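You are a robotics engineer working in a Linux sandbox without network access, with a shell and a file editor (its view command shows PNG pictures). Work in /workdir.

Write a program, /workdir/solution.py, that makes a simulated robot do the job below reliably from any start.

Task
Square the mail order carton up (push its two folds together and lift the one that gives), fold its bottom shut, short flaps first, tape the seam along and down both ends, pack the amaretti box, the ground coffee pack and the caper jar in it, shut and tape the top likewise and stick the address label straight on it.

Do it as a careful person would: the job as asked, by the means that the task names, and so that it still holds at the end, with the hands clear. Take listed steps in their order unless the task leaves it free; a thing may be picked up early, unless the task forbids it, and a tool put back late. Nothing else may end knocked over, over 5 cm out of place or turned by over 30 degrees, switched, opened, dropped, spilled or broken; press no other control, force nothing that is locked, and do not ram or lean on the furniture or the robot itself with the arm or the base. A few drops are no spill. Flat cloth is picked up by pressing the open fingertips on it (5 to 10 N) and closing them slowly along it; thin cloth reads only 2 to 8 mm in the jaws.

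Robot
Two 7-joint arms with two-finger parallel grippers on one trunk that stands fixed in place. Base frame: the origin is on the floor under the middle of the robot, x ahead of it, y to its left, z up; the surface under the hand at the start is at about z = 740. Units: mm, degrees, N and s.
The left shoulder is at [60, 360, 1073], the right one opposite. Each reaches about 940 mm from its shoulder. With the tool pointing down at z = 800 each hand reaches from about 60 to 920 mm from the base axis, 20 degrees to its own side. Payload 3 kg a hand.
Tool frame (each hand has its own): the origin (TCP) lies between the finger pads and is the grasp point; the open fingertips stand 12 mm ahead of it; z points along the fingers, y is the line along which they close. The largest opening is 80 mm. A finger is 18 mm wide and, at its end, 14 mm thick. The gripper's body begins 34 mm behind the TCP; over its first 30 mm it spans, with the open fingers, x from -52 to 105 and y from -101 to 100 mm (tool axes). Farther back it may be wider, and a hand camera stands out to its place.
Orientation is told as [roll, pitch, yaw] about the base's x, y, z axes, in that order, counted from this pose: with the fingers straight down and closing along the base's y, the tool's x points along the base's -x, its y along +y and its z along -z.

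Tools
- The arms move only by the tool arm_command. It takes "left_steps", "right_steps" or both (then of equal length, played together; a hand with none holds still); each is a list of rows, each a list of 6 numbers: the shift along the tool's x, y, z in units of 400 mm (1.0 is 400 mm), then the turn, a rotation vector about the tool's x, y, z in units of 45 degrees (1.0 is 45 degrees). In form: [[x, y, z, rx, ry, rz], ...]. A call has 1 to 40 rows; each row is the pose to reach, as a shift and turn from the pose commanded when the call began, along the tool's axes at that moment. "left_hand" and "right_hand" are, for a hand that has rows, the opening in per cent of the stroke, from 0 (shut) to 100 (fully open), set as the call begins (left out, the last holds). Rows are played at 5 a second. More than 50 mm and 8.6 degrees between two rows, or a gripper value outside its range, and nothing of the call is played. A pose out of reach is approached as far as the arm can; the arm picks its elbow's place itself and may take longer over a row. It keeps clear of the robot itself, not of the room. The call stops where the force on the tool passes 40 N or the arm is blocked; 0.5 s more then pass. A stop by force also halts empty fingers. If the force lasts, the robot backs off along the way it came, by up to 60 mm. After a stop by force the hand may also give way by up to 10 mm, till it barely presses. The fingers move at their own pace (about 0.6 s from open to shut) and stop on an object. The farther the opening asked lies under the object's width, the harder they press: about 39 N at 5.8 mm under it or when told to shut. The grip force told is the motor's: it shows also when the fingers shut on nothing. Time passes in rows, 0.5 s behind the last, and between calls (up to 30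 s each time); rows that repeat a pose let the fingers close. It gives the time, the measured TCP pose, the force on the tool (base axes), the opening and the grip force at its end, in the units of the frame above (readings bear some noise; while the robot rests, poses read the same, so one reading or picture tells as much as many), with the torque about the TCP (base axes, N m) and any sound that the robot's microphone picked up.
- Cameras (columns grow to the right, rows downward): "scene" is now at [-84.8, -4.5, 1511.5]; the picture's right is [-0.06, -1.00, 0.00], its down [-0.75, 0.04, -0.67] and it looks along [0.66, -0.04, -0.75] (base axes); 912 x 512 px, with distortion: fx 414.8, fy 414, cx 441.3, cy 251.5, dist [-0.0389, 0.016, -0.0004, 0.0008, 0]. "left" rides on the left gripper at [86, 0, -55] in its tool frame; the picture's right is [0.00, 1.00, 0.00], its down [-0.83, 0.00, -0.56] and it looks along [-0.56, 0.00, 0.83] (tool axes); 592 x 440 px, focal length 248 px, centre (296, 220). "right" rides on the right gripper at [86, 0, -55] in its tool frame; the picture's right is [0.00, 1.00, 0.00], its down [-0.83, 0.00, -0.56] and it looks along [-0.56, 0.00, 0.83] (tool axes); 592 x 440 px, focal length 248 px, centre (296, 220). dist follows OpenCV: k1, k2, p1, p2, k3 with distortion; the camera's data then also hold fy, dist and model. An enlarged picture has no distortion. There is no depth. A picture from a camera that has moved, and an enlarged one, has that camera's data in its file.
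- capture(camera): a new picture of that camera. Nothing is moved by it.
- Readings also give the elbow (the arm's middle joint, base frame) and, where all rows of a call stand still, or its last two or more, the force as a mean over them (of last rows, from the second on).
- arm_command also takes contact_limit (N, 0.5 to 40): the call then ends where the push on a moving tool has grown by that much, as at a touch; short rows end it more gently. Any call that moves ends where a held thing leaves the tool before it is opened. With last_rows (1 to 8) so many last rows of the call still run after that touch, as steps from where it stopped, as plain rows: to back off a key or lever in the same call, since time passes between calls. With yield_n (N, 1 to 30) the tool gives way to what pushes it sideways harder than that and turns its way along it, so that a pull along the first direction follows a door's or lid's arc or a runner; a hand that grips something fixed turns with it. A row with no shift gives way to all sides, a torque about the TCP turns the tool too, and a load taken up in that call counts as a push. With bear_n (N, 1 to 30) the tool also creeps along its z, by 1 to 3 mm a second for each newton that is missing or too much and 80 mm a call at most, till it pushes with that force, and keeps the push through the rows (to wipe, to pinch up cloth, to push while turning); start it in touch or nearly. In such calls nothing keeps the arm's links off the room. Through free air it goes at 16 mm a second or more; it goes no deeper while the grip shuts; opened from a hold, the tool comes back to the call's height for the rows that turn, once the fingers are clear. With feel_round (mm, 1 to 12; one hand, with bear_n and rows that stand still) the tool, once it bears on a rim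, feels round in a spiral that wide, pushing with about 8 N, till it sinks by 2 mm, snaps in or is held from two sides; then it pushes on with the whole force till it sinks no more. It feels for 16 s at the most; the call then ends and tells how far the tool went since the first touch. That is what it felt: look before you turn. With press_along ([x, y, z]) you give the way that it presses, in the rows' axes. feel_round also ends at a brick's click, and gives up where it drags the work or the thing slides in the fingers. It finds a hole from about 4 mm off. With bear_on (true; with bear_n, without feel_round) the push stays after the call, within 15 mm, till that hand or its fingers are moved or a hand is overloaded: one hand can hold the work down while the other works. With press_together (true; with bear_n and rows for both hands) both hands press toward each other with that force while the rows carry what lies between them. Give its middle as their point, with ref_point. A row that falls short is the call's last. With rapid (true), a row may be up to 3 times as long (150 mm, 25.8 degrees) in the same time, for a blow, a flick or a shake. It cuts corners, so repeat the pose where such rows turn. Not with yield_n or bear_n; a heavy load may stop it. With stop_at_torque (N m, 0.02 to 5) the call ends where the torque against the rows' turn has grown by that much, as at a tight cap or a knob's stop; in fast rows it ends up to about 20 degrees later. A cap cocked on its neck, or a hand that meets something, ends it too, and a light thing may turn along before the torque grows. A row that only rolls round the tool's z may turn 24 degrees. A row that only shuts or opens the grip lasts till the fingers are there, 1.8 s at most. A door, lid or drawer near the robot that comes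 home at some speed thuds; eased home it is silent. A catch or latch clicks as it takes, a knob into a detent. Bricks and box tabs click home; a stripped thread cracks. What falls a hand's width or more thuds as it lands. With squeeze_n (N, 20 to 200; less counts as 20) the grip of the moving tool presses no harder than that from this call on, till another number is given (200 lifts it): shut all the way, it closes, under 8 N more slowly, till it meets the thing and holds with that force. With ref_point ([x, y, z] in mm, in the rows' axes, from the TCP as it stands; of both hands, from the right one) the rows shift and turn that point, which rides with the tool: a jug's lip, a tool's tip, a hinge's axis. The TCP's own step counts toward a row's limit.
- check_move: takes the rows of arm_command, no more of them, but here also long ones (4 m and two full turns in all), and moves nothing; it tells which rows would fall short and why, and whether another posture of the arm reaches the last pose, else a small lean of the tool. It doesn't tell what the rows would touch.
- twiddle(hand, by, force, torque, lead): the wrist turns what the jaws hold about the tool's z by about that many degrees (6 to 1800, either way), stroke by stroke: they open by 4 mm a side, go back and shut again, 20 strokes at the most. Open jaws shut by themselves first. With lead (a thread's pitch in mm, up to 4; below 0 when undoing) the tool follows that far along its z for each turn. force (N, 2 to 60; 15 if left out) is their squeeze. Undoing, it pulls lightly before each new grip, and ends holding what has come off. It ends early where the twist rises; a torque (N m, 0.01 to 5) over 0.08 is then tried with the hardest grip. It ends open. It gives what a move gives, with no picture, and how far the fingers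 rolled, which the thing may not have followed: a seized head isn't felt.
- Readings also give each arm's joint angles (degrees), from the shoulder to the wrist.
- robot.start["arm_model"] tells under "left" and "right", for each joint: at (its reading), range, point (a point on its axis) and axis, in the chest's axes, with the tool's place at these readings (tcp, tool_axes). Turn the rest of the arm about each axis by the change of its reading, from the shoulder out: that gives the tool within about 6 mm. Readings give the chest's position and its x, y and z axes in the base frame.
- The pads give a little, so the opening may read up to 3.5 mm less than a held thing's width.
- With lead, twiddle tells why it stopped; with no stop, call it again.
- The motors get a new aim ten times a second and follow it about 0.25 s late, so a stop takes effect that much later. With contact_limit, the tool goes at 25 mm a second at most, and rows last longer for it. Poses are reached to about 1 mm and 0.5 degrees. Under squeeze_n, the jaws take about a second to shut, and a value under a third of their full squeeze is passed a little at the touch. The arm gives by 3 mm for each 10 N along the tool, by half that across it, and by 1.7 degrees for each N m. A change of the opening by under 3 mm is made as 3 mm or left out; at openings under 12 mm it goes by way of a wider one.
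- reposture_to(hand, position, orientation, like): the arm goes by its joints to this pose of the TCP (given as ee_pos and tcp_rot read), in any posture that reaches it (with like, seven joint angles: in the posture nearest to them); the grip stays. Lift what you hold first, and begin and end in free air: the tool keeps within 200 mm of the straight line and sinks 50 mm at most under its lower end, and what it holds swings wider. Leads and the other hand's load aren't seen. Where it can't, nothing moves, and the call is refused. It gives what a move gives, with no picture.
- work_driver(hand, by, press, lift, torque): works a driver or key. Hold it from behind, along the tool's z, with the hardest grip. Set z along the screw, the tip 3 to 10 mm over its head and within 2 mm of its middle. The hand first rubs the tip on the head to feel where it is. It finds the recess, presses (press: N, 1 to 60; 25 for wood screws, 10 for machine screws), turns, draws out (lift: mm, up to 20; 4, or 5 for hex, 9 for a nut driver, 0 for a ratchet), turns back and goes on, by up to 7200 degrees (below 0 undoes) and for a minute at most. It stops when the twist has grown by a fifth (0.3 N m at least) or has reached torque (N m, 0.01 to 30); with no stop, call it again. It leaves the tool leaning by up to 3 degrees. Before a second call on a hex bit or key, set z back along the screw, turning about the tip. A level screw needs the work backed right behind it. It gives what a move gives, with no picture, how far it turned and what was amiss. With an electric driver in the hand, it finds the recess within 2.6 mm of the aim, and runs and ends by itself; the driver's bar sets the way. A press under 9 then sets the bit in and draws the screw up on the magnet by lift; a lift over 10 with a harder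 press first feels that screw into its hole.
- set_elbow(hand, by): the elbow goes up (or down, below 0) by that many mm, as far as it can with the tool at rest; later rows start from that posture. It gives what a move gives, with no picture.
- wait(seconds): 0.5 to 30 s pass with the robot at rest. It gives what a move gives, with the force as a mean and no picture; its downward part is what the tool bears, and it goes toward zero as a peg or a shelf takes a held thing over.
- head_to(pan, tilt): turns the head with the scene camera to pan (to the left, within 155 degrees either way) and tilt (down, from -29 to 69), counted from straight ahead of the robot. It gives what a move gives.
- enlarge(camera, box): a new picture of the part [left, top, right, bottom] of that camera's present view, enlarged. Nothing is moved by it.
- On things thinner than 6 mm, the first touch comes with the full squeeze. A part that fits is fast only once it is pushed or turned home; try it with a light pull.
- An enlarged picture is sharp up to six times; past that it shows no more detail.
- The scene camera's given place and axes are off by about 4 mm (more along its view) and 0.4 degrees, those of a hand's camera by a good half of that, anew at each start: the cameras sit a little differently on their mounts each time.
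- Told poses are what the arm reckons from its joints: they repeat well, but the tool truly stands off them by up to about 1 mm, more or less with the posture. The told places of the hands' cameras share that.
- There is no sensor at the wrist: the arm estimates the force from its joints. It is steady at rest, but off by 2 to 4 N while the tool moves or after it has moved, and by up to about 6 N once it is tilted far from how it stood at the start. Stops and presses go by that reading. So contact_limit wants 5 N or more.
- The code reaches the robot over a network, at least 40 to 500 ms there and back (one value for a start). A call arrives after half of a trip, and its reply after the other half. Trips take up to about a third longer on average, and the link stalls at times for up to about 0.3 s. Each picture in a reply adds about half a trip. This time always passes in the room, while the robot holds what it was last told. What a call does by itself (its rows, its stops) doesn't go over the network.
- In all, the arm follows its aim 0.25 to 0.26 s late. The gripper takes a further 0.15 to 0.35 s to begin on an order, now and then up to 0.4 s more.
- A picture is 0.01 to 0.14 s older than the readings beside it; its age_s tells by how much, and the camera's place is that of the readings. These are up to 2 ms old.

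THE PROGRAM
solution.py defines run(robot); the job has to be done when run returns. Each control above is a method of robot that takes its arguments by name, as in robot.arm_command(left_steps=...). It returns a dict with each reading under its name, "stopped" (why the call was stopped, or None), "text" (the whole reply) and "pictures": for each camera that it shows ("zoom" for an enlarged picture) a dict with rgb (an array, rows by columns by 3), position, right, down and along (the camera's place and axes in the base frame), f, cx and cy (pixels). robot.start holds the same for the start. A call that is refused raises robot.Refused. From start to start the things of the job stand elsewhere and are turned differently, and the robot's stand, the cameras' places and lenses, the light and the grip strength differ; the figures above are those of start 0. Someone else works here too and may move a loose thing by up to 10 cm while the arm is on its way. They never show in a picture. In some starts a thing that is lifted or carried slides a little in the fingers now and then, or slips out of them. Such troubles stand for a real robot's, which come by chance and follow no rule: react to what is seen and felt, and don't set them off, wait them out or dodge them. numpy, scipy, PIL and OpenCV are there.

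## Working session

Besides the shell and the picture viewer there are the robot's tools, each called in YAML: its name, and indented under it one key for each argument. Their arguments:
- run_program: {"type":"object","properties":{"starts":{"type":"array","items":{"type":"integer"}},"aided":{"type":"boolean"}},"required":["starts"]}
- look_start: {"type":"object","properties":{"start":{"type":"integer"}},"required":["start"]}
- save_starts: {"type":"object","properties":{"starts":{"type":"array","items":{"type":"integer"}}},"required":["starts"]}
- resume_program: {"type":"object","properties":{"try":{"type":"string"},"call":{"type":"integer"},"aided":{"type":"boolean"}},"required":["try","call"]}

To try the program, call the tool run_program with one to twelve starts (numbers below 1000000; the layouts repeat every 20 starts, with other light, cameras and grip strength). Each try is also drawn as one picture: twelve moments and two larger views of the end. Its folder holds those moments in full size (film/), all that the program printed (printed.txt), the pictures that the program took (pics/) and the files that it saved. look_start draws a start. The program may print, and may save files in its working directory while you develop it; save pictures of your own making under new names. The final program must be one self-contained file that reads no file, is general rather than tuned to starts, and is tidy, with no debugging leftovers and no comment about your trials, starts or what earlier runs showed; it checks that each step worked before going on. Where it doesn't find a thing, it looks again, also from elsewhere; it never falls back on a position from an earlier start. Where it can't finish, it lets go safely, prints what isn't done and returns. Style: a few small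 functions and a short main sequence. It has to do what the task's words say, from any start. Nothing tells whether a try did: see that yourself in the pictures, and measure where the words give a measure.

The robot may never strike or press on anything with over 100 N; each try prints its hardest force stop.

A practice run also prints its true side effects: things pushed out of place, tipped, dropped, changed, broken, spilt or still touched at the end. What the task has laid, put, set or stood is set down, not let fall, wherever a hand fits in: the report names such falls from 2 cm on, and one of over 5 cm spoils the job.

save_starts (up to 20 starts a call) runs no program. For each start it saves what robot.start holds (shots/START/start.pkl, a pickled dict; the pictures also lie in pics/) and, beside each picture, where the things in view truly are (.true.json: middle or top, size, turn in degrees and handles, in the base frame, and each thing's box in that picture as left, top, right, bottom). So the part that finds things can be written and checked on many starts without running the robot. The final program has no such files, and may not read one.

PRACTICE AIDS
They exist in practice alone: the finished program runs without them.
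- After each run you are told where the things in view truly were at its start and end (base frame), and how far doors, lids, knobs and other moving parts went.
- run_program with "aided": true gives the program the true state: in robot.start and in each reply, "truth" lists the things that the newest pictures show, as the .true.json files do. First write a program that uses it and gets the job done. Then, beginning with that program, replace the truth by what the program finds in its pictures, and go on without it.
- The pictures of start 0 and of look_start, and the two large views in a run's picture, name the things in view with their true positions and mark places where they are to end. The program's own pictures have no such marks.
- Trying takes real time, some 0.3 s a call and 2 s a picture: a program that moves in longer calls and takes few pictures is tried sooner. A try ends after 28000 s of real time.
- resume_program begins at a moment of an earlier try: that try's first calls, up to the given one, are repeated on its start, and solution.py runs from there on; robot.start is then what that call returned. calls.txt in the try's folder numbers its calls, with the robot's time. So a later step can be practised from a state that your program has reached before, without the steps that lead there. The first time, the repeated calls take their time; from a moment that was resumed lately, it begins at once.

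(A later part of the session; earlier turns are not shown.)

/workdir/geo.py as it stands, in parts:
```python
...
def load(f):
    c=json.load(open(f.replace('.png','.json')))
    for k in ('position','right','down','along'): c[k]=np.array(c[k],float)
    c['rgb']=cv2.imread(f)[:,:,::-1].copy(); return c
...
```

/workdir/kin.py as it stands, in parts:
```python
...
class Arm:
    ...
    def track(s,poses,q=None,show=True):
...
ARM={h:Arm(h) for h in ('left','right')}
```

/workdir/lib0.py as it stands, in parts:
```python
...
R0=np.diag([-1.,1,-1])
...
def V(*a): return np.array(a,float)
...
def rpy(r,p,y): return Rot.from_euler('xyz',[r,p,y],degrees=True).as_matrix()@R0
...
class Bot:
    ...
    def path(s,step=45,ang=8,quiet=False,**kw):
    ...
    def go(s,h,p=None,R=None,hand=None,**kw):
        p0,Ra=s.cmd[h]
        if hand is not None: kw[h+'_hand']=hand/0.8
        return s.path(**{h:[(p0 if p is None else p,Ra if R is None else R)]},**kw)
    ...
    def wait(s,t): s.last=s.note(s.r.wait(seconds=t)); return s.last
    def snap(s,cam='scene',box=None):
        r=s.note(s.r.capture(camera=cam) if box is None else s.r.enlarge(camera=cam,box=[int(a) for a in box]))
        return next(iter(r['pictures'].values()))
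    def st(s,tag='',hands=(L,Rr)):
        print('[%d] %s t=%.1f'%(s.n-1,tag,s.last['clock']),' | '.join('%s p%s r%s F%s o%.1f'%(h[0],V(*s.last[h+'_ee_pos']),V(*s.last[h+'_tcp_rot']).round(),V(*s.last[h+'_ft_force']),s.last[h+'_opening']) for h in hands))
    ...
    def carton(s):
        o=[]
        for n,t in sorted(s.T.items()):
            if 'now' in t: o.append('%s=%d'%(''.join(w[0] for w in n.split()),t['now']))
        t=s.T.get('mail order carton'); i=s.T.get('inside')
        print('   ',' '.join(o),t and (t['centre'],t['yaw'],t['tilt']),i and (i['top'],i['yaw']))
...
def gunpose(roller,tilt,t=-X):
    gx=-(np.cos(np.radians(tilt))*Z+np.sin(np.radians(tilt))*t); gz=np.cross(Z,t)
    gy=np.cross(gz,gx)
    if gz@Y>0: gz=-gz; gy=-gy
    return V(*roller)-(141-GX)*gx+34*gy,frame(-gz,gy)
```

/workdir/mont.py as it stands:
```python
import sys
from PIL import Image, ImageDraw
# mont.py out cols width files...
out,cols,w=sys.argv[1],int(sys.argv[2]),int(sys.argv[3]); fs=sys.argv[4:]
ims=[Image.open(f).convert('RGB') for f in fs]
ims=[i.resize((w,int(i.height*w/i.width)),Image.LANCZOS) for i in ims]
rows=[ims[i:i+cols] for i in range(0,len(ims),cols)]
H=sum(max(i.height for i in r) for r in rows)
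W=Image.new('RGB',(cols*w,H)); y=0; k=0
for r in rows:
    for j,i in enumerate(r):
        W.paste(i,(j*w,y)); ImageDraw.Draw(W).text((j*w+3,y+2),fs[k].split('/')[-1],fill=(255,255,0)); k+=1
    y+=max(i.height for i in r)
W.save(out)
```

```bash
cd /workdir && cat geo.py kin.py last.sh && wc -l runs/022_start9/solution.py && tail -n +$(($(wc -l < lib0.py)+1)) runs/022_start9/solution.py && tail -30 runs/022_start9/calls.txt
```

```text
import json,numpy as np,cv2
np.set_printoptions(precision=1,suppress=True,linewidth=200)
def load(f):
    c=json.load(open(f.replace('.png','.json')))
    for k in ('position','right','down','along'): c[k]=np.array(c[k],float)
    c['rgb']=cv2.imread(f)[:,:,::-1].copy(); return c
def ray(c,u,v):
    x,y=(u-c['cx'])/c['f'],(v-c['cy'])/c.get('fy',c['f'])
    if c.get('dist') is not None:
        x,y=cv2.undistortPoints(np.array([[[x,y]]],float),np.eye(3),np.array(c['dist'],float))[0,0]
    return c['along']+x*c['right']+y*c['down']
def onz(c,u,v,z):
    d=ray(c,u,v); return c['position']+d*(z-c['position'][2])/d[2]
def tri(obs):
    A=np.zeros((3,3));b=np.zeros(3)
    for c,u,v in obs:
        d=ray(c,u,v); d/=np.linalg.norm(d); M=np.eye(3)-np.outer(d,d); A+=M; b+=M@c['position']
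    return np.linalg.solve(A,b)
def proj(c,P):
    d=np.asarray(P,float)-c['position']; z=d@c['along']; x=(d@c['right'])/z; y=(d@c['down'])/z
    if c.get('dist') is not None:
        k1,k2,p1,p2,k3=c['dist']; r=x*x+y*y; g=1+k1*r+k2*r*r+k3*r**3
        x,y=x*g+2*p1*x*y+p2*(r+2*x*x),y*g+p1*(r+2*y*y)+2*p2*x*y
    return np.stack([c['cx']+c['f']*x,c['cy']+c.get('fy',c['f'])*y],-1)
def ortho(c,o,ex,ey,w,h,s=1):
    a,b=np.meshgrid(np.arange(w*s)/s,np.arange(h*s)/s)
    P=np.asarray(o,float)+a[...,None]*np.asarray(ex,float)+b[...,None]*np.asarray(ey,float)
    m=proj(c,P).astype(np.float32); return cv2.remap(c['rgb'],m[...,0],m[...,1],cv2.INTER_CUBIC)
import pickle,numpy as np
from scipy.spatial.transform import Rotation as Rot
AM=pickle.load(open('/workdir/shots/0/start.pkl','rb'))['arm_model']
CH=np.array([0,0,1072.8])
def rod(a,t):
    K=np.array([[0,-a[2],a[1]],[a[2],0,-a[0]],[-a[1],a[0],0]]); return np.eye(3)+np.sin(t)*K+(1-np.cos(t))*K@K
class Arm:
    def __init__(s,h):
        m=AM[h]; s.at=np.array(m['at']); s.rg=np.array(m['range']); s.pt=np.array(m['point'])+CH
        s.ax=np.array(m['axis']); s.ax/=np.linalg.norm(s.ax,axis=1)[:,None]; s.tcp=np.array(m['tcp'])+CH; s.R=np.array(m['tool_axes']).T
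    def fk(s,q):
        R=np.eye(3); t=np.zeros(3); P=[];A=[]
        for i in range(7):
            p=R@s.pt[i]+t; a=R@s.ax[i]; P.append(p); A.append(a)
            M=rod(a,np.radians(q[i]-s.at[i])); R=M@R; t=M@(t-p)+p
        return R@s.tcp+t,R@s.R,np.array(P),np.array(A)
    def ik(s,p,R,q,it=60,null=0.1):
        q=np.array(q,float); mid=s.rg.mean(1); hw=(s.rg[:,1]-s.rg[:,0])/2
        for k in range(it):
            p1,R1,P,A=s.fk(q); e=np.r_[(p-p1)/300,Rot.from_matrix(R@R1.T).as_rotvec()]
            J=np.r_[np.cross(A,p1-P).T/300,A.T]; Ji=J.T@np.linalg.inv(J@J.T+1e-3*np.eye(6))
            u=(q-mid)/hw; g=-null*u**5*(k<it-8)
            d=Ji@e+(np.eye(7)-Ji@J)@g; d*=min(1,.3/(np.abs(d).max()+1e-9))
            q=np.clip(q+np.degrees(d),s.rg[:,0]+1,s.rg[:,1]-1)
        p1,R1,P,A=s.fk(q)
        return q,np.linalg.norm(p-p1)+3*np.degrees(Rot.from_matrix(R@R1.T).magnitude()),P
    def margin(s,q): return np.minimum(q-s.rg[:,0],s.rg[:,1]-q).min()
    def track(s,poses,q=None,show=True):
        from lib0 import lerp,angle
        q=s.at if q is None else q; a=s.fk(q)[:2]; worst=(0,999)
        for b in poses:
            b=(np.array(b[0],float),b[1]); n=int(max(1,np.linalg.norm(b[0]-a[0])/40,angle(a[1],b[1])/8)); m=999;E=0
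            for k in range(1,n+1):
                q,e,P=s.ik(*lerp(a,b,k/n),q,14); m=min(m,s.margin(q)); E=max(E,e)
            if show: print('  p',b[0].round(),'q',q.round(),'err %.0f margin %.0f'%(E,m),'elbow',P[3].round(),'wrist',P[4].round())
            a=b
        return q
ARM={h:Arm(h) for h in ('left','right')}
#!/bin/bash
# last.sh cols width [pattern] [skip]: montage of the newest run's pictures
R=${RUN:-$(ls -d runs/* | sort -V | tail -1)}
python3 mont.py v/m.png ${1:-3} ${2:-592} $(ls $R/pics/*.png | sort -V | grep -v '/000_' | grep -E "${3:-.}" | tail -n +${4:-1} | head -n ${5:-30})
echo $R
118 runs/022_start9/solution.py
def yawR(a): return rpy(0,0,a)
def run(robot):
    b=Bot(robot)
    def look(tag=''): b.st(tag); b.snap('scene',(300,100,660,400)); b.carton()
    c=V(576.5,-158,0); el=unit(V(35,220,0))
    def P(l,z,sg,be=6):
        o=sg*el; zt=-np.cos(np.radians(be))*Z-np.sin(np.radians(be))*o; R=frame(zt,el)
        return c+o*l+Z*z-12*zt+54*sg*R[:,1],R
    def mv(*pts,**kw): return b.path(left=[P(l,z,1) for l,z in pts],right=[P(l,z,-1) for l,z in pts],**kw)
    mv((90,970),(70,955),(68,920),(72,895),(80,886),step=6); look('down')
    for l in (84,88,92):
        mv((l,886),step=2); b.wait(.5); look('out %d'%l)
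        if abs(b.last['left_ft_force'][1])>18: break
    mv((70,890),(66,905),(66,960),step=5); mv((79,1050),(250,1100),step=30); look('end')
    b.go(Rr,(450,-560,1100),R0)
    t=b.T['back bottom flap']; p=V(*t['centre'])+40*el; p[2]=985
    b.go(L,p+60*Z,yawR(-99),hand=30); b.go(L,p,step=10); b.grip(L,0,6); b.by(L,(0,0,20),step=5)
    b.go(L,(590,-53,1005),R0,step=10,ang=5); b.go(L,(590,-53,987),step=4); b.grip(L,30); b.by(L,(0,0,60),step=15); look()
    c=V(*b.T['inside']['top']); c[2]=927.5
    def P(s,z,sg,be=40,l=0):
        o=sg*Y; zt=-np.cos(np.radians(be))*Z-np.sin(np.radians(be))*o; R=frame(zt,sg*X)
        return c+o*s+Z*z+l*X-12*zt,R
    def arc(ph,be=40):
        r=max(45,56-.25*ph)
        ph=np.radians(ph); n=2+9*abs(np.cos(np.radians(be)+ph)); return (76.5-r*np.sin(ph)+n*np.cos(ph),r*np.cos(ph)+n*np.sin(ph))
    mv((140,120),(100,58),step=25)
    for a in (20,40,60,88):
        mv(*[arc(k) for k in range(a-20,a+1,5)],step=6); look(str(a))
        if b.last['stopped']: return
    mv(*[arc(a) for a in range(80,29,-10)],(130,110),step=12); look('free')
    g={'centre':(634,-566,769),'yaw':10}; R=rpy(0,0,g['yaw']); gx=-R[:,0]; gy=R[:,1]
    p=V(*g['centre'])+GX*gx-16*gy
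    b.go(Rr,p+250*Z,R,hand=52); b.go(Rr,p+30*Z); b.go(Rr,p,step=10); b.grip(Rr,0,5); b.by(Rr,(0,0,60),step=10); b.by(Rr,(0,0,200))
    c=V(*b.T['inside']['top']); c[2]=0; print(c)
    b.go(L,c+(-50,0,1020),R0,hand=56); b.go(L,c+(-50,0,960),step=6); look('hold')
    b.go(L,c+(-50,0,941),step=2); b.wait(1); look('hold')
110 152.0 s arm_command
111 153.4 s arm_command
112 158.1 s arm_command
113 159.7 s arm_command
114 161.5 s arm_command
115 162.9 s arm_command
116 163.0 s enlarge
117 167.3 s arm_command
118 169.3 s arm_command
119 169.4 s enlarge
120 171.1 s arm_command
121 171.2 s enlarge
122 172.9 s arm_command
123 173.0 s enlarge
124 174.7 s arm_command
125 174.8 s enlarge
126 178.5 s arm_command
127 178.6 s enlarge
128 181.6 s arm_command
129 183.2 s arm_command
130 184.5 s arm_command
131 186.7 s arm_command
132 188.5 s arm_command
133 190.1 s arm_command
134 193.3 s arm_command
135 196.0 s arm_command
136 196.1 s enlarge
137 198.8 s arm_command
138 200.4 s wait
139 200.5 s enlarge
```

View /workdir/start0/pics/000_scene.png

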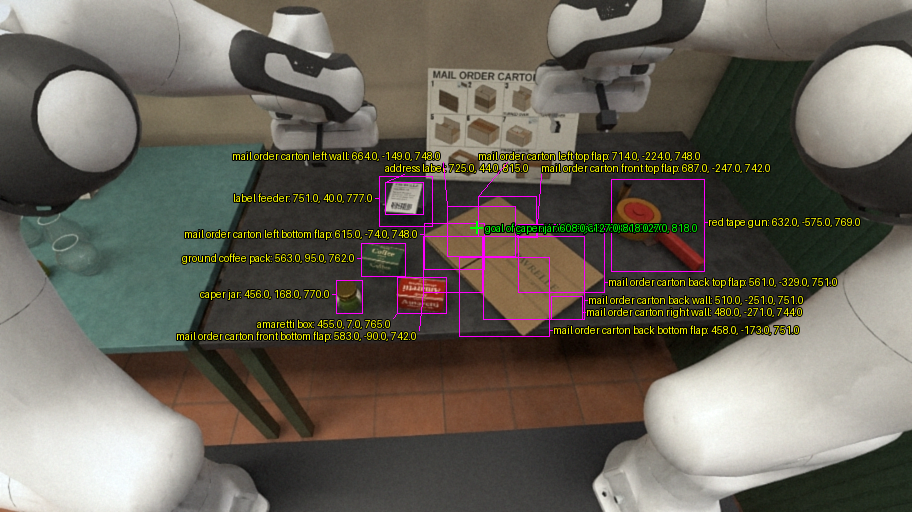

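```bash
cd /workdir && cat runs/022_start9/printed.txt | tail -50; ls runs/022_start9 runs/022_start9/pics; cat shots/9/pics/000_scene.true.json | head -c 5000
```

```text
[1] down t=129.0 l p[598.5 -26.2 894.3] r[-7. -0. -9.] F[-1.  -1.8  4.2] o80.1 | r p[ 555.8 -289.5  894.4] r[ 6. -0. -9.] F[0.6 1.9 3.7] o80.1
    bbf=-1 bw=90 fbf=0 ftf=0 lbf=159 ltf=-1 lw=89 rbf=149 rtf=1 rw=89 ([501.0, -150.0, 871.0], -99.0, 90) None
[4] out 84 t=131.4 l p[598.4 -22.6 892.6] r[-6. -0. -9.] F[-0.7 -3.3  3.1] o80.1 | r p[ 554.5 -292.5  892.8] r[ 6. -0. -9.] F[2.4 3.5 0.6] o80.1
    bbf=-1 bw=90 fbf=0 ftf=0 lbf=164 ltf=-1 lw=89 rbf=154 rtf=1 rw=89 ([500.0, -149.0, 871.0], -99.0, 90) None
[7] out 88 t=133.7 l p[598.6 -18.9 891.4] r[-6. -0. -9.] F[-0.5 -4.5  0.2] o80.1 | r p[ 554.4 -296.9  892.3] r[ 6. -0. -9.] F[ 1.4  4.  -1. ] o80.1
    bbf=-1 bw=90 fbf=0 ftf=0 lbf=172 ltf=-1 lw=89 rbf=159 rtf=1 rw=89 ([500.0, -151.0, 872.0], -99.0, 90) None
[10] out 92 t=136.0 l p[599.2 -15.4 891.6] r[-6. -0. -9.] F[-1.9 -3.3  0.6] o80.1 | r p[ 553.5 -300.7  892.7] r[ 6. -0. -9.] F[ 1.3  3.4 -1.5] o80.1
    bbf=-1 bw=90 fbf=0 ftf=0 lbf=172 ltf=-1 lw=89 rbf=169 rtf=1 rw=89 ([500.0, -147.0, 873.0], -99.0, 90) None
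[13] end t=143.4 l p[ 624.   143.9 1105.5] r[-6. -0. -9.] F[-1.1  0.5  0.5] o80.1 | r p[ 528.3 -459.  1106.4] r[ 6. -0. -9.] F[ 0.7  0.3 -1.5] o79.8
    bbf=-1 bw=90 fbf=0 ftf=0 lbf=102 ltf=-1 lw=89 rbf=98 rtf=1 rw=89 ([500.0, -147.0, 871.0], -99.0, 90) None
[23]  t=162.9 l p[ 590.   -52.8 1046.9] r[ 0. -0.  0.] F[-0.5  1.3  0.3] o30.3 | r p[ 450.  -559.8 1100.3] r[-0.  0.  0.] F[-0.9  2.7 -0.3] o79.8
    bbf=0 btf=0 bw=92 fbf=0 ftf=0 lbf=102 ltf=-1 lw=87 rbf=98 rtf=1 rw=87 ([625.0, -204.0, 871.0], 0.0, 90) ([625.0, -127.0, 921.0], 0.0)
[26] 20 t=169.3 l p[626.5 -51.1 987. ] r[  0. -40. -90.] F[-0.8  7.9  3.1] o30.3 | r p[ 625.  -202.2  988. ] r[  0. -40.  90.] F[-1.  -5.3  1.5] o79.8
    bbf=17 btf=0 bw=92 fbf=17 ftf=0 lbf=102 ltf=-1 lw=87 rbf=98 rtf=1 rw=87 ([625.0, -204.0, 871.0], 0.0, 90) ([625.0, -127.0, 921.0], 0.0)
[28] 40 t=171.1 l p[627.2 -68.7 977.9] r[  0. -40. -90.] F[2.1 7.2 7.3] o30.3 | r p[ 625.2 -185.7  978.6] r[ -0. -40.  90.] F[-1.7 -2.1  6.9] o79.8
    bbf=36 btf=0 bw=92 fbf=36 ftf=0 lbf=102 ltf=-1 lw=87 rbf=98 rtf=1 rw=87 ([625.0, -204.0, 871.0], 0.0, 90) ([625.0, -127.0, 921.0], 0.0)
[30] 60 t=172.9 l p[627.  -79.  967.3] r[  0. -40. -90.] F[ 1.2  4.4 10. ] o30.3 | r p[ 625.  -174.5  967.7] r[ -0. -40.  90.] F[-1.9  0.6  9. ] o79.8
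    bbf=51 btf=0 bw=92 fbf=51 ftf=0 lbf=102 ltf=-1 lw=87 rbf=98 rtf=1 rw=87 ([625.0, -204.0, 871.0], 0.0, 90) ([625.0, -127.0, 921.0], 0.0)
[32] 88 t=174.7 l p[626.9 -87.7 949.5] r[  0. -40. -90.] F[0.5 1.7 8.7] o30.3 | r p[ 624.8 -165.8  949.4] r[ -0. -40.  90.] F[1.  0.9 4.7] o79.8
    bbf=81 btf=0 bw=92 fbf=81 ftf=0 lbf=102 ltf=-1 lw=87 rbf=98 rtf=1 rw=87 ([625.0, -204.0, 871.0], 0.0, 90) ([625.0, -127.0, 921.0], 0.0)
[34] free t=178.5 l p[ 625.3   10.7 1045.7] r[  0. -40. -90.] F[ 0.2  1.6 -0.3] o30.3 | r p[ 624.6 -264.8 1046.4] r[  0. -40.  90.] F[-2.8  1.9  0.6] o79.8
    bbf=40 btf=0 bw=92 fbf=40 ftf=0 lbf=102 ltf=-1 lw=87 rbf=98 rtf=1 rw=87 ([625.0, -204.0, 871.0], 0.0, 90) ([625.0, -127.0, 921.0], 0.0)
[ 625. -127.    0.]
[43] hold t=196.0 l p[ 575.8 -128.   963.2] r[-0. -0.  0.] F[-1.2 -0.9  8.1] o56.4 | r p[ 596.9 -588.8 1029.8] r[ 0. -0. 10.] F[-1.   0.4 -5.1] o21.9
    bbf=72 btf=0 bw=92 fbf=51 ftf=0 lbf=102 ltf=-1 lw=87 rbf=98 rtf=1 rw=87 ([625.0, -184.0, 871.0], 0.0, 90) ([625.0, -107.0, 921.0], 0.0)
[46] hold t=200.4 l p[ 576.3 -128.3  948. ] r[-0. -1.  0.] F[-1.4  0.5 14. ] o55.8 | r p[ 596.8 -588.7 1029.9] r[ 0. -0. 10.] F[-0.9  0.5 -5.2] o21.9
    bbf=84 btf=0 bw=92 fbf=75 ftf=0 lbf=102 ltf=-1 lw=87 rbf=98 rtf=1 rw=87 ([625.0, -185.0, 871.0], 0.0, 90) ([625.0, -108.0, 921.0], 0.0)
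runs/022_start9:
calls.txt
film
film.png
pics
printed.txt
solution.py

runs/022_start9/pics:
121_zoom.json
121_zoom.png
124_zoom.json
124_zoom.png
127_zoom.json
127_zoom.png
131_zoom.json
131_zoom.png
135_zoom.json
135_zoom.png
147_zoom.json
147_zoom.png
150_zoom.json
150_zoom.png
153_zoom.json
153_zoom.png
155_zoom.json
155_zoom.png
157_zoom.json
157_zoom.png
159_zoom.json
159_zoom.png
170_zoom.json
170_zoom.png
173_zoom.json
173_zoom.png
{"time_s": 0.0, "things": [{"name": "mail order carton", "centre": [560.0, -135.0, 742.0], "size": [220.0, 111.0, 4.0], "yaw": -90.0, "tilt": 0, "foot_top_z": [740.0, 743.0]}, {"name": "amaretti box", "centre": [468.0, 77.0, 765.0], "size": [100.0, 52.0, 50.0], "yaw": 88.0, "tilt": 0, "foot_top_z": [740.0, 790.0], "box": [372, 249, 413, 277]}, {"name": "mail order carton inside", "top": [510.0, -135.0, 818.0], "size": [208.0, 138.0], "yaw": -90.0}, {"name": "ground coffee pack", "centre": [444.0, 243.0, 762.0], "size": [90.0, 48.0, 45.0], "yaw": -133.0, "tilt": 0, "foot_top_z": [740.0, 785.0], "box": [308, 256, 349, 294]}, {"name": "caper jar", "centre": [576.0, 191.0, 770.0], "size": [52.0, 52.0, 60.0], "yaw": 104.0, "tilt": 0, "foot_top_z": [740.0, 800.0], "box": [342, 220, 363, 246]}, {"name": "address label", "centre": [665.0, 150.0, 815.0], "size": [76.0, 114.0, 0.0], "yaw": -90.0, "tilt": 0, "foot_top_z": [814.0, 816.0], "box": [351, 184, 380, 214]}, {"name": "label feeder", "centre": [691.0, 150.0, 777.0], "size": [120.0, 118.0, 75.0], "yaw": -90.0, "tilt": 0, "foot_top_z": [740.0, 815.0], "box": [344, 178, 391, 223]}, {"name": "mail order carton back bottom flap", "centre": [466.0, -285.0, 751.0], "handles": [[436.0, -321.0, 751.0]], "moves": "turns", "axis": [0.0, -1.0, 0.0], "pivot": [504.0, -285.0, 751.0], "now": 0.0, "shut_open":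 [90.0, 0.0], "box": [487, 244, 572, 272]}, {"name": "mail order carton back wall", "centre": [560.0, -285.0, 751.0], "moves": "turns", "axis": [-1.0, 0.0, 0.0], "pivot": [560.0, -395.0, 749.0], "now": 178.0, "shut_open": [90.0, 0.0], "box": [479, 215, 565, 250]}, {"name": "mail order carton front bottom flap", "centre": [466.0, -135.0, 742.0], "handles": [[436.0, -99.0, 742.0]], "moves": "turns", "axis": [0.0, 1.0, 0.0], "pivot": [504.0, -135.0, 742.0], "now": 0.0, "shut_open": [90.0, 0.0], "box": [433, 251, 516, 278]}, {"name": "mail order carton left bottom flap", "centre": [470.0, -100.0, 748.0], "handles": [[440.0, -124.0, 749.0]], "moves": "turns", "axis": [0.0, -1.0, 0.03], "pivot": [508.0, -100.0, 748.0], "now": 0.0, "shut_open": [90.0, 0.0], "box": [433, 248, 489, 276]}, {"name": "mail order carton left wall", "centre": [560.0, -100.0, 748.0], "moves": "turns", "axis": [-1.0, 0.0, 0.0], "pivot": [560.0, -175.0, 749.0], "now": 2.0, "shut_open": [90.0, 0.0], "box": [429, 220, 486, 253]}, {"name": "mail order carton back top flap", "centre": [654.0, -285.0, 751.0], "handles": [[684.0, -285.0, 751.0]], "moves": "turns", "axis": [0.0, 1.0, 0.0], "pivot": [616.0, -285.0, 751.0], "now": 0.0, "shut_open": [90.0, 0.0], "box": [478, 198, 553, 220]}, {"name": "mail order carton front top flap", "centre": [654.0, -135.0, 742.0], "handles": [[684.0, -135.0, 742.0]], "moves": "turns", "axis": [0.0, -1.0, 0.0], "pivot": [616.0, -135.0, 742.0], "now": 0.0, "shut_open": [90.0, 0.0], "box": [429, 203, 481, 221]}, {"name": "mail order carton left top flap", "centre": [650.0, -100.0, 748.0], "handles": [[680.0, -100.0, 748.0]], "moves": "turns", "axis": [0.0, 1.0, -0.03], "pivot": [612.0, -100.0, 748.0], "now": 0.0, "shut_open": [90.0, 0.0], "box": [429, 203, 479, 225]}]}
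```

```bash
cd /workdir && cat > t1.py <<'E'
from lib0 import *
from kin import *
c=V(625,-127,929.3)
for tilt,ro in [(0,c+(160,0,60)),(0,c+(124,0,-50)),(10,c+(110,0,12)),(15,c+(0,0,12)),(30,c+(-110,0,12)),(55,c+(-124,0,-50))]:
    p,R=gunpose(ro,tilt); print(tilt,p,Rot.from_matrix(R@R0.T).as_euler('xyz',degrees=True))
ARM['right'].track([(V(597,-589,1030),rpy(0,0,10))]+[gunpose(ro,t) for t,ro in [(0,c+(160,-200,120)),(0,c+(160,0,60)),(0,c+(124,0,-50)),(10,c+(110,0,12)),(15,c+(0,0,12)),(30,c+(-110,0,12)),(55,c+(-124,0,-50))]])
E
python3 t1.py; cat shots/9/pics/000_scene.true.json | python3 -c "
import json,sys
for t in json.load(sys.stdin)['things']: print(t['name'])"; python3 - <<'E'
import json
d=json.load(open('/workdir/runs/013_start9/truth.json'))
print(type(d)); 
for k in d: print(k if not isinstance(d,dict) else d[k])
E
```

```text
0 [ 819.  -127.  1170.3] [90. 90.  0.]
0 [ 783.  -127.  1060.3] [90. 90.  0.]
10 [ 737.1 -127.  1125.5] [90. 80.  0.]
15 [ 611.  -127.  1124.9] [90. 75.  0.]
30 [ 453.9 -127.  1115.1] [90. 60.  0.]
55 [ 372.2 -127.  1011. ] [90. 35.  0.]
  p [ 597. -589. 1030.] q [-11.   9. -13. 114.   2.  58. -35.] err 0 margin 54 elbow [ 181. -401. 1373.] wrist [ 517. -552. 1237.]
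  p [ 819. -327. 1230.] q [-18.  78.  76.   7.  18. 101. 101.] err 32 margin 1 elbow [ 382. -383. 1121.] wrist [ 733. -534. 1214.]
  p [ 819. -127. 1170.] q [ 50. -97. 163.   7. 120. -15.  84.] err 2027 margin 1 elbow [-154. -576.  953.] wrist [-399. -882.  936.]
  p [ 783. -127. 1060.] q [-36. -98. 163.   7. 163. -32. -60.] err 1949 margin 1 elbow [-170. -163.  951.] wrist [-493.   60.  929.]
  p [ 737. -127. 1125.] q [-109.  -98.  163.    7.  163.  -32. -148.] err 1180 margin 1 elbow [180. -82. 951.] wrist [295. 293. 929.]
  p [ 611. -127. 1125.] q [-163.  -98.  163.    7.  153.  -32. -208.] err 941 margin 1 elbow [ 356. -295.  951.] wrist [ 728. -171.  929.]
  p [ 454. -127. 1115.] q [-163.  -98.  163.    7.  152.  -32. -208.] err 1061 margin 1 elbow [ 356. -295.  951.] wrist [ 728. -171.  929.]
  p [ 372. -127. 1011.] q [-163.  -98.  163.    7.  163.  -32. -208.] err 1071 margin 1 elbow [ 356. -295.  951.] wrist [ 728. -171.  929.]
mail order carton
amaretti box
mail order carton inside
ground coffee pack
caper jar
address label
label feeder
mail order carton back bottom flap
mail order carton back wall
mail order carton front bottom flap
mail order carton left bottom flap
mail order carton left wall
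mail order carton back top flap
mail order carton front top flap
mail order carton left top flap
<class 'dict'>
{'name': 'mail order carton', 'centre': [560.0, -135.0, 742.0], 'size': [220.0, 111.0, 4.0], 'yaw': -90.0, 'tilt': 0, 'foot_top_z': [740.0, 743.0]}
{'name': 'amaretti box', 'centre': [468.0, 77.0, 765.0], 'size': [100.0, 52.0, 50.0], 'yaw': 88.0, 'tilt': 0, 'foot_top_z': [740.0, 790.0]}
{'name': 'mail order carton inside', 'top': [510.0, -135.0, 818.0], 'size': [208.0, 138.0], 'yaw': -90.0}
{'name': 'ground coffee pack', 'centre': [444.0, 243.0, 762.0], 'size': [90.0, 48.0, 45.0], 'yaw': -133.0, 'tilt': 0, 'foot_top_z': [740.0, 785.0]}
{'name': 'caper jar', 'centre': [576.0, 191.0, 770.0], 'size': [52.0, 52.0, 60.0], 'yaw': 104.0, 'tilt': 0, 'foot_top_z': [740.0, 800.0]}
{'name': 'address label', 'centre': [665.0, 150.0, 815.0], 'size': [76.0, 114.0, 0.0], 'yaw': -90.0, 'tilt': 0, 'foot_top_z': [814.0, 816.0]}
{'name': 'label feeder', 'centre': [691.0, 150.0, 777.0], 'size': [120.0, 118.0, 75.0], 'yaw': -90.0, 'tilt': 0, 'foot_top_z': [740.0, 815.0]}
{'name': 'mail order carton back bottom flap', 'centre': [466.0, -285.0, 751.0], 'handles': [[436.0, -321.0, 751.0]], 'moves': 'turns', 'axis': [0.0, -1.0, 0.0], 'pivot': [504.0, -285.0, 751.0], 'now': 0.0, 'shut_open': [90.0, 0.0]}
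{'name': 'mail order carton back wall', 'centre': [560.0, -285.0, 751.0], 'moves': 'turns', 'axis': [-1.0, 0.0, 0.0], 'pivot': [560.0, -395.0, 749.0], 'now': 178.0, 'shut_open': [90.0, 0.0]}
{'name': 'mail order carton front bottom flap', 'centre': [466.0, -135.0, 742.0], 'handles': [[436.0, -99.0, 742.0]], 'moves': 'turns', 'axis': [0.0, 1.0, 0.0], 'pivot': [504.0, -135.0, 742.0], 'now': 0.0, 'shut_open': [90.0, 0.0]}
{'name': 'mail order carton left bottom flap', 'centre': [470.0, -100.0, 748.0], 'handles': [[440.0, -124.0, 749.0]], 'moves': 'turns', 'axis': [0.0, -1.0, 0.03], 'pivot': [508.0, -100.0, 748.0], 'now': 0.0, 'shut_open': [90.0, 0.0]}
{'name': 'mail order carton left wall', 'centre': [560.0, -100.0, 748.0], 'moves': 'turns', 'axis': [-1.0, 0.0, 0.0], 'pivot': [560.0, -175.0, 749.0], 'now': 2.0, 'shut_open': [90.0, 0.0]}
{'name': 'mail order carton back top flap', 'centre': [654.0, -285.0, 751.0], 'handles': [[684.0, -285.0, 751.0]], 'moves': 'turns', 'axis': [0.0, 1.0, 0.0], 'pivot': [616.0, -285.0, 751.0], 'now': 0.0, 'shut_open': [90.0, 0.0]}
{'name': 'mail order carton front top flap', 'centre': [654.0, -135.0, 742.0], 'handles': [[684.0, -135.0, 742.0]], 'moves': 'turns', 'axis': [0.0, -1.0, 0.0], 'pivot': [616.0, -135.0, 742.0], 'now': 0.0, 'shut_open': [90.0, 0.0]}
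{'name': 'mail order carton left top flap', 'centre': [650.0, -100.0, 748.0], 'handles': [[680.0, -100.0, 748.0]], 'moves': 'turns', 'axis': [0.0, 1.0, -0.03], 'pivot': [612.0, -100.0, 748.0], 'now': 0.0, 'shut_open': [90.0, 0.0]}
{'name': 'red tape gun', 'centre': [634.0, -566.0, 769.0], 'size': [307.0, 125.0, 58.0], 'yaw': 10.0, 'tilt': 0, 'foot_top_z': [740.0, 798.0], 'handles': [[545.0, -599.0, 769.0]]}
{'name': 'mail order carton right wall', 'centre': [560.0, -320.0, 744.0], 'moves': 'turns', 'axis': [-1.0, 0.0, 0.0], 'pivot': [560.0, -245.0, 743.0], 'now': 2.0, 'shut_open': [90.0, 0.0]}
{'name': 'mail order carton right top flap', 'centre': [650.0, -320.0, 744.0], 'handles': [[680.0, -320.0, 744.0]], 'moves': 'turns', 'axis': [0.0, -1.0, 0.03], 'pivot': [612.0, -320.0, 744.0], 'now': -0.0, 'shut_open': [90.0, 0.0]}
{'name': 'mail order carton right bottom flap', 'centre': [470.0, -320.0, 744.0], 'handles': [[440.0, -296.0, 744.0]], 'moves': 'turns', 'axis': [0.0, 1.0, -0.03], 'pivot': [508.0, -320.0, 744.0], 'now': -0.0, 'shut_open': [90.0, 0.0]}
{'name': 'carton leaflet', 'centre': [939.0, -210.0, 873.0], 'size': [420.0, 193.0, 265.0], 'yaw': -90.0, 'tilt': 0, 'foot_top_z': [740.0, 1005.0]}<sys>:0: UserWarning: Gimbal lock detected. Setting third angle to zero since it is not possible to uniquely determine all angles.
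```

```bash
cd /workdir && cat > t1.py <<'E'
from lib0 import *
from kin import *
c=V(625,-127,929.3)
ARM['right'].track([(V(597,-589,1030),rpy(0,0,10))]+[gunpose(ro,t) for t,ro in [(30,c+(100,-250,40)),(10,c+(145,-120,-20)),(0,c+(140,0,-45)),(0,c+(124,0,-45)),(0,c+(124,0,0)),(10,c+(110,0,12)),(15,c+(0,0,12)),(30,c+(-110,0,12)),(55,c+(-124,0,-50))]])
E
python3 t1.py; sed -n '/^def run/,$p' runs/009_start0/solution.py
```

```text
  p [ 597. -589. 1030.] q [-11.   9. -13. 114.   2.  58. -35.] err 0 margin 54 elbow [ 181. -401. 1373.] wrist [ 517. -552. 1237.]
  p [ 664. -377. 1143.] q [-20.  25.  -3.  97.  78. 110.  26.] err 0 margin 65 elbow [ 253. -435. 1325.] wrist [ 591. -584. 1193.]
  p [ 772. -247. 1093.] q [-10.  41.   3.  79.  84.  96.  50.] err 0 margin 58 elbow [ 325. -404. 1258.] wrist [ 696. -454. 1138.]
  p [ 799. -127. 1065.] q [-2. 48.  7. 72. 87. 85. 60.] err 0 margin 51 elbow [ 349. -361. 1226.] wrist [ 722. -334. 1109.]
  p [ 783. -127. 1065.] q [-3. 44.  7. 78. 87. 85. 58.] err 0 margin 55 elbow [ 339. -363. 1243.] wrist [ 708. -334. 1112.]
  p [ 783. -127. 1110.] q [-3. 41.  8. 77. 87. 85. 62.] err 0 margin 57 elbow [ 329. -363. 1259.] wrist [ 705. -334. 1152.]
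  p [ 737. -127. 1125.] q [-4. 31.  9. 91. 88. 85. 48.] err 0 margin 68 elbow [ 293. -365. 1302.] wrist [ 662. -334. 1172.]
  p [ 611. -127. 1125.] q [ -7.  11.  10. 120.  91.  86.  34.] err 0 margin 54 elbow [ 199. -361. 1368.] wrist [ 544. -334. 1182.]
  p [ 454. -127. 1115.] q [ -7. -13.  11. 149.  94.  89.  14.] err 0 margin 25 elbow [  68. -346. 1399.] wrist [ 393. -334. 1179.]
  p [ 372. -127. 1011.] q [ -6.  -9.  11. 163.  96.  89. -29.] err 0 margin 11 elbow [  90. -347. 1398.] wrist [ 333. -334. 1090.]
def run(robot):
    b=Bot(robot)
    def look(p):
        b.st('',[Rr]); print('   T',b.last['right_ft_torque']); u,v=proj(c,p); b.snap(L,(u-110,v-80,u+110,v+80)); g=b.T['red tape gun']; print('   ',g['centre'],g['handles']); b.carton()
    c=b.snap(L)
    b.go(Rr,*gunpose((620,-200,762),30),step=3); b.wait(.5); look((600,-200,770))
    b.go(Rr,*gunpose((570,-200,762),30),step=5); b.wait(.5); look((600,-200,770))
    b.go(Rr,*gunpose((520,-200,762),30),step=5); b.wait(.5); look((560,-200,770))
    b.go(Rr,*gunpose((520,-200,762),0),step=5,ang=3); b.wait(.5); look((560,-200,770))
    for a in (-20,-35):
        b.path(right=[gunpose((520,-200,764),t) for t in np.linspace(a+15,a,6)]); b.wait(.5); look((560,-200,770))
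    b.go(Rr,*gunpose((520,-200,790),-35),step=3); b.wait(.5); look((560,-200,770))
    b.path(right=[gunpose((520,-200,790),t) for t in np.linspace(-35,-60,8)]); b.wait(.5); look((560,-200,770))
    b.go(Rr,*gunpose((500,-200,850),-60),step=5); b.wait(.5); look((560,-200,790))
```

```bash
cd /workdir && cat lib0.py - > solution.py <<'E'
def run(robot):
    b=Bot(robot)
    def look(tag='',cam=False):
        b.st(tag); print('   T',b.last['right_ft_torque']); b.snap('scene',(330,90,630,330)); b.carton()
        if cam: b.snap(L)
    c=V(625,-127,927.5); hx=V(-70,0,0)
    b.go(L,c+hx+(0,0,80),hand=76); b.go(L,c+hx+(0,0,60),step=6)
    for ph in (50,60,70,80,90):
        a=np.radians(ph); s=76.5-60*np.sin(a)+2*np.cos(a); z=60*np.cos(a)+2*np.sin(a)+12
        b.go(L,c+hx+(0,0,z-(3 if ph==90 else 0)),hand=2*s,step=4); b.st(str(ph),[L])
    look('hold',True)
    c=c+(0,0,1.8)
    b.path(right=[gunpose(ro,t) for t,ro in [(30,c+(100,-250,40)),(10,c+(150,-120,-20)),(0,c+(145,0,-45))]]); look('far')
    b.go(Rr,*gunpose(c+(128,0,-45),0),step=5); b.wait(.5); look('near')
    for l in (124,121,119):
        b.go(Rr,*gunpose(c+(l,0,-45),0),step=2); b.wait(.5); look('l%d'%l)
        if b.last['right_ft_force'][0]>3: break
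    b.go(Rr,*gunpose(c+(l,0,0),0),step=5); look('up',True)
    b.path(right=[gunpose(c+(110+10*np.cos(a),0,10*np.sin(a)),np.degrees(a)/9) for a in np.radians([30,60,90])],step=3); look('edge',True)
    b.go(Rr,*gunpose(c+(60,0,10),10),step=5); look('top',True)
    b.go(Rr,*gunpose(c+(20,0,10),10),step=5); look('top',True)
E
```

```text
(no output)
```

resume_program:
  try: "022_start9"
  call: 134
  aided: true

```text
start 9: the program ran to its end; ended at 228 s after 32 calls; force stops 0; side effects: parcel back bottom is still touched; parcel front bottom is still touched; parcel gun is still touched; picture: runs/023_start9/film.png
truly, at the start (base frame, mm): mail order carton middle [560.0, -135.0, 742.0], turned -90.0 degrees; amaretti box middle [468.0, 77.0, 765.0], turned 88.0 degrees; mail order carton inside top [510.0, -135.0, 818.0], turned -90.0 degrees; ground coffee pack middle [444.0, 243.0, 762.0], turned -133.0 degrees; caper jar middle [576.0, 191.0, 770.0], turned 104.0 degrees; address label middle [665.0, 150.0, 815.0], turned -90.0 degrees; label feeder middle [691.0, 150.0, 777.0], turned -90.0 degrees; mail order carton back bottom flap middle [466.0, -285.0, 751.0], turned to 0.0 degrees (shut 90.0, open 0.0); mail order carton back wall middle [560.0, -285.0, 751.0], turned to 178.0 degrees (shut 90.0, open 0.0); mail order carton front bottom flap middle [466.0, -135.0, 742.0], turned to 0.0 degrees (shut 90.0, open 0.0); mail order carton left bottom flap middle [470.0, -100.0, 748.0], turned to 0.0 degrees (shut 90.0, open 0.0); mail order carton left wall middle [560.0, -100.0, 748.0], turned to 2.0 degrees (shut 90.0, open 0.0); mail order carton back top flap middle [654.0, -285.0, 751.0], turned to 0.0 degrees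 (shut 90.0, open 0.0); mail order carton front top flap middle [654.0, -135.0, 742.0], turned to 0.0 degrees (shut 90.0, open 0.0); mail order carton left top flap middle [650.0, -100.0, 748.0], turned to 0.0 degrees (shut 90.0, open 0.0)
truly, at the end (base frame, mm): mail order carton middle [624.0, -204.0, 871.0], turned 0.0 degrees; amaretti box middle [467.0, 81.0, 765.0], turned 89.0 degrees; mail order carton inside top [624.0, -127.0, 921.0], turned 0.0 degrees; ground coffee pack middle [444.0, 243.0, 762.0], turned -133.0 degrees; caper jar middle [576.0, 191.0, 770.0], turned 104.0 degrees; address label middle [665.0, 150.0, 815.0], turned -90.0 degrees; mail order carton left bottom flap middle [550.0, -127.0, 915.0], turned to 102.3 degrees (shut 90.0, open 0.0); red tape gun middle [706.0, -126.0, 1088.0], turned 0.0 degrees; mail order carton front bottom flap middle [624.0, -166.0, 927.0], turned to 90.6 degrees (shut 90.0, open 0.0); mail order carton back bottom flap middle [624.0, -88.0, 927.0], turned to 90.6 degrees (shut 90.0, open 0.0); mail order carton left wall middle [512.0, -127.0, 871.0], turned to 89.7 degrees (shut 90.0, open 0.0); mail order carton back wall middle [624.0, -50.0, 871.0], turned to 90.3 degrees (shut 90.0, open 0.0); mail order carton right bottom flap middle [698.0, -127.0, 918.0], turned to 98.6 degrees (shut 90.0, open 0.0); mail order carton left top flap middle [512.0, -127.0, 782.0], turned to -1.3 degrees (shut 90.0, open 0.0); mail order carton front top flap middle [624.0, -203.0, 778.0], turned to 1.0 degrees (shut 90.0, open 0.0); mail order carton back top flap middle [624.0, -51.0, 778.0], turned to 0.3 degrees (shut 90.0, open 0.0)
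truly, parts that move: mail order carton back bottom flap turns from 90 (shut) to 0 (open) degrees: 0 at the start, -2.1 to 90.6 on the way, 90.6 at the end; mail order carton back wall turns from 90 (shut) to 0 (open) degrees: 178 at the start, 90.1 to 178 on the way, 90.3 at the end; mail order carton front bottom flap turns from 90 (shut) to 0 (open) degrees: 0 at the start, -0.6 to 90.6 on the way, 90.6 at the end; mail order carton left bottom flap turns from 90 (shut) to 0 (open) degrees: 0 at the start, 0 to 172 on the way, 102.3 at the end; mail order carton left wall turns from 90 (shut) to 0 (open) degrees: 2 at the start, 2 to 89.9 on the way, 89.7 at the end; mail order carton back top flap turns from 90 (shut) to 0 (open) degrees: 0 at the start, 0 to 0.4 on the way, 0.3 at the end; mail order carton front top flap turns from 90 (shut) to 0 (open) degrees: 0 at the start, 0 to 1.2 on the way, 1 at the end; mail order carton left top flap turns from 90 (shut) to 0 (open) degrees: 0 at the start, -1.3 to 0 on the way, -1.3 at the end
 F[-3.2 -1.3  9.1] o33.3 | r p[ 804.1 -127.7 1063. ] r[-146.   90.  124.] F[-2.6  0.9 -5.3] o21.9
   T [-0.13, 0.13, -0.5]
    bbf=88 btf=0 bw=92 fbf=88 ftf=1 lbf=102 ltf=-1 lw=87 rbf=98 rw=87 ([625.0, -204.0, 871.0], 0.0, 90) ([624.0, -127.0, 921.0], 0.0)
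[13] near t=211.4 l p[ 555.8 -128.   942.2] r[-0.  0.  0.] F[-2.8 -0.3  8.4] o33.3 | r p[ 786.8 -126.4 1063.1] r[ 29.  90. -61.] F[ 0.3  2.3 -4.2] o21.9
   T [-0.09, -0.01, -0.28]
    bbf=88 btf=0 bw=92 fbf=88 ftf=1 lbf=102 ltf=-1 lw=87 rbf=98 rw=87 ([625.0, -204.0, 871.0], 0.0, 90) ([624.0, -127.0, 921.0], 0.0)
[16] l124 t=213.7 l p[ 555.8 -128.   942.2] r[-0.  0.  0.] F[-3.  -0.2  8.4] o33.3 | r p[ 784.  -126.8 1064.4] r[ 74.  89. -16.] F[ 2.9  3.4 -5.3] o21.9
   T [0.05, -0.54, -0.38]
    bbf=89 btf=0 bw=92 fbf=88 ftf=1 lbf=102 ltf=-1 lw=87 rbf=98 rw=87 ([625.0, -204.0, 871.0], 0.0, 90) ([624.0, -127.0, 921.0], 0.0)
[19] l121 t=216.0 l p[ 555.7 -128.   942.1] r[-0.  0.  0.] F[-3.1 -0.3  8.4] o33.3 | r p[ 781.5 -127.  1063.8] r[ 77.  89. -13.] F[ 3.4  2.5 -4.5] o22.2
   T [0.05, -0.69, -0.39]
    bbf=89 btf=0 bw=92 fbf=88 ftf=1 lbf=102 ltf=-1 lw=87 rbf=98 rw=87 ([625.0, -204.0, 871.0], 0.0, 90) ([624.0, -127.0, 921.0], 0.0)
[21] up t=218.6 l p[ 555.6 -128.   942. ] r[-0.  0.  0.] F[-2.8 -1.3  8.2] o33.6 | r p[ 780.8 -126.8 1109.6] r[ 73.  89. -17.] F[ 1.3  1.7 -2.4] o22.2
   T [-0.35, -0.59, -0.44]
    bbf=89 btf=0 bw=92 fbf=89 ftf=1 lbf=102 ltf=-1 lw=87 rbf=98 rw=87 ([624.0, -204.0, 872.0], 0.0, 90) ([624.0, -127.0, 921.0], 0.0)
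[24] edge t=223.0 l p[ 555.1 -127.7  941.7] r[-0. -0.  0.] F[-2.6 -0.5  8.6] o33.9 | r p[ 737.5 -126.5 1123.2] r[90. 79.  0.] F[ 1.9  0.5 -2.8] o22.2
   T [0.05, -0.5, -0.47]
    bbf=89 btf=0 bw=91 fbf=89 ftf=1 lbf=102 ltf=-1 lw=88 rbf=98 rw=87 ([624.0, -204.0, 871.0], 0.0, 90) ([624.0, -127.0, 921.0], 0.0)
[27] top t=225.9 l p[ 555.1 -127.6  940.5] r[ 0. -0.  0.] F[-1.3 -0.1  6.1] o33.9 | r p[ 686.4 -125.4 1125.5] r[90. 80.  1.] F[-0.6  0.4  3.5] o21.9
   T [-0.11, 0.02, -0.4]
    bbf=90 btf=0 bw=90 fbf=90 ftf=1 lbf=102 ltf=-1 lw=89 rbf=98 rw=87 ([624.0, -204.0, 871.0], 0.0, 90) ([624.0, -127.0, 921.0], 0.0)
  resync right [ 647.1 -127.  1123.5] [ 681.9 -125.8 1125.3] 0.2
[30] top t=227.3 l p[ 555.1 -127.6  940.5] r[ 0. -0.  0.] F[-1.4 -0.1  6. ] o33.9 | r p[ 681.9 -125.8 1125.3] r[90. 80.  0.] F[-0.4  0.   3.8] o21.9
   T [-0.13, 0.06, -0.36]
    bbf=90 btf=0 bw=90 fbf=90 ftf=1 lbf=102 ltf=-1 lw=89 rbf=98 rw=87 ([624.0, -204.0, 871.0], 0.0, 90) ([624.0, -127.0, 921.0], 0.0)
```

```bash
cd /workdir && head -14 runs/023_start9/printed.txt; ./last.sh 4 480
```

```text
[3] 50 t=197.6 l p[ 555.7 -127.7  979.9] r[ 0. -0.  0.] F[-1.5  0.   3.8] o61.8
[4] 60 t=198.8 l p[ 555.6 -127.8  973.3] r[ 0. -0.  0.] F[-0.6 -0.1  6.6] o51.9
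[5] 70 t=200.1 l p[ 555.3 -127.7  965.4] r[-0. -0.  0.] F[-1.   0.5  8.5] o41.7
[6] 80 t=201.3 l p[ 555.6 -127.5  955.7] r[ 0. -0.  0.] F[-1.4  0.  10.4] o35.1
[7] 90 t=203.5 l p[ 555.9 -128.1  942.7] r[-0. -0.  0.] F[-0.9 -1.1  9.4] o33.0
[7] hold t=203.5 l p[ 555.9 -128.1  942.7] r[-0. -0.  0.] F[-0.9 -1.1  9.4] o33.0 | r p[ 597.  -588.6 1029.6] r[ 0. -0. 10.] F[ 0.3  0.5 -4.5] o21.9
   T [-0.24, 0.34, -0.24]
    bbf=88 bw=92 fbf=88 ftf=1 lbf=102 ltf=-1 lw=87 rbf=98 rw=87 ([625.0, -204.0, 871.0], 0.0, 90) ([624.0, -127.0, 921.0], 0.0)
[10] far t=208.7 l p[ 555.8 -128.3  942.3] r[-0.  0.  0.] F[-3.2 -1.3  9.1] o33.3 | r p[ 804.1 -127.7 1063. ] r[-146.   90.  124.] F[-2.6  0.9 -5.3] o21.9
   T [-0.13, 0.13, -0.5]
    bbf=88 btf=0 bw=92 fbf=88 ftf=1 lbf=102 ltf=-1 lw=87 rbf=98 rw=87 ([625.0, -204.0, 871.0], 0.0, 90) ([624.0, -127.0, 921.0], 0.0)
[13] near t=211.4 l p[ 555.8 -128.   942.2] r[-0.  0.  0.] F[-2.8 -0.3  8.4] o33.3 | r p[ 786.8 -126.4 1063.1] r[ 29.  90. -61.] F[ 0.3  2.3 -4.2] o21.9
   T [-0.09, -0.01, -0.28]
    bbf=88 btf=0 bw=92 fbf=88 ftf=1 lbf=102 ltf=-1 lw=87 rbf=98 rw=87 ([625.0, -204.0, 871.0], 0.0, 90) ([624.0, -127.0, 921.0], 0.0)
runs/023_start9
```

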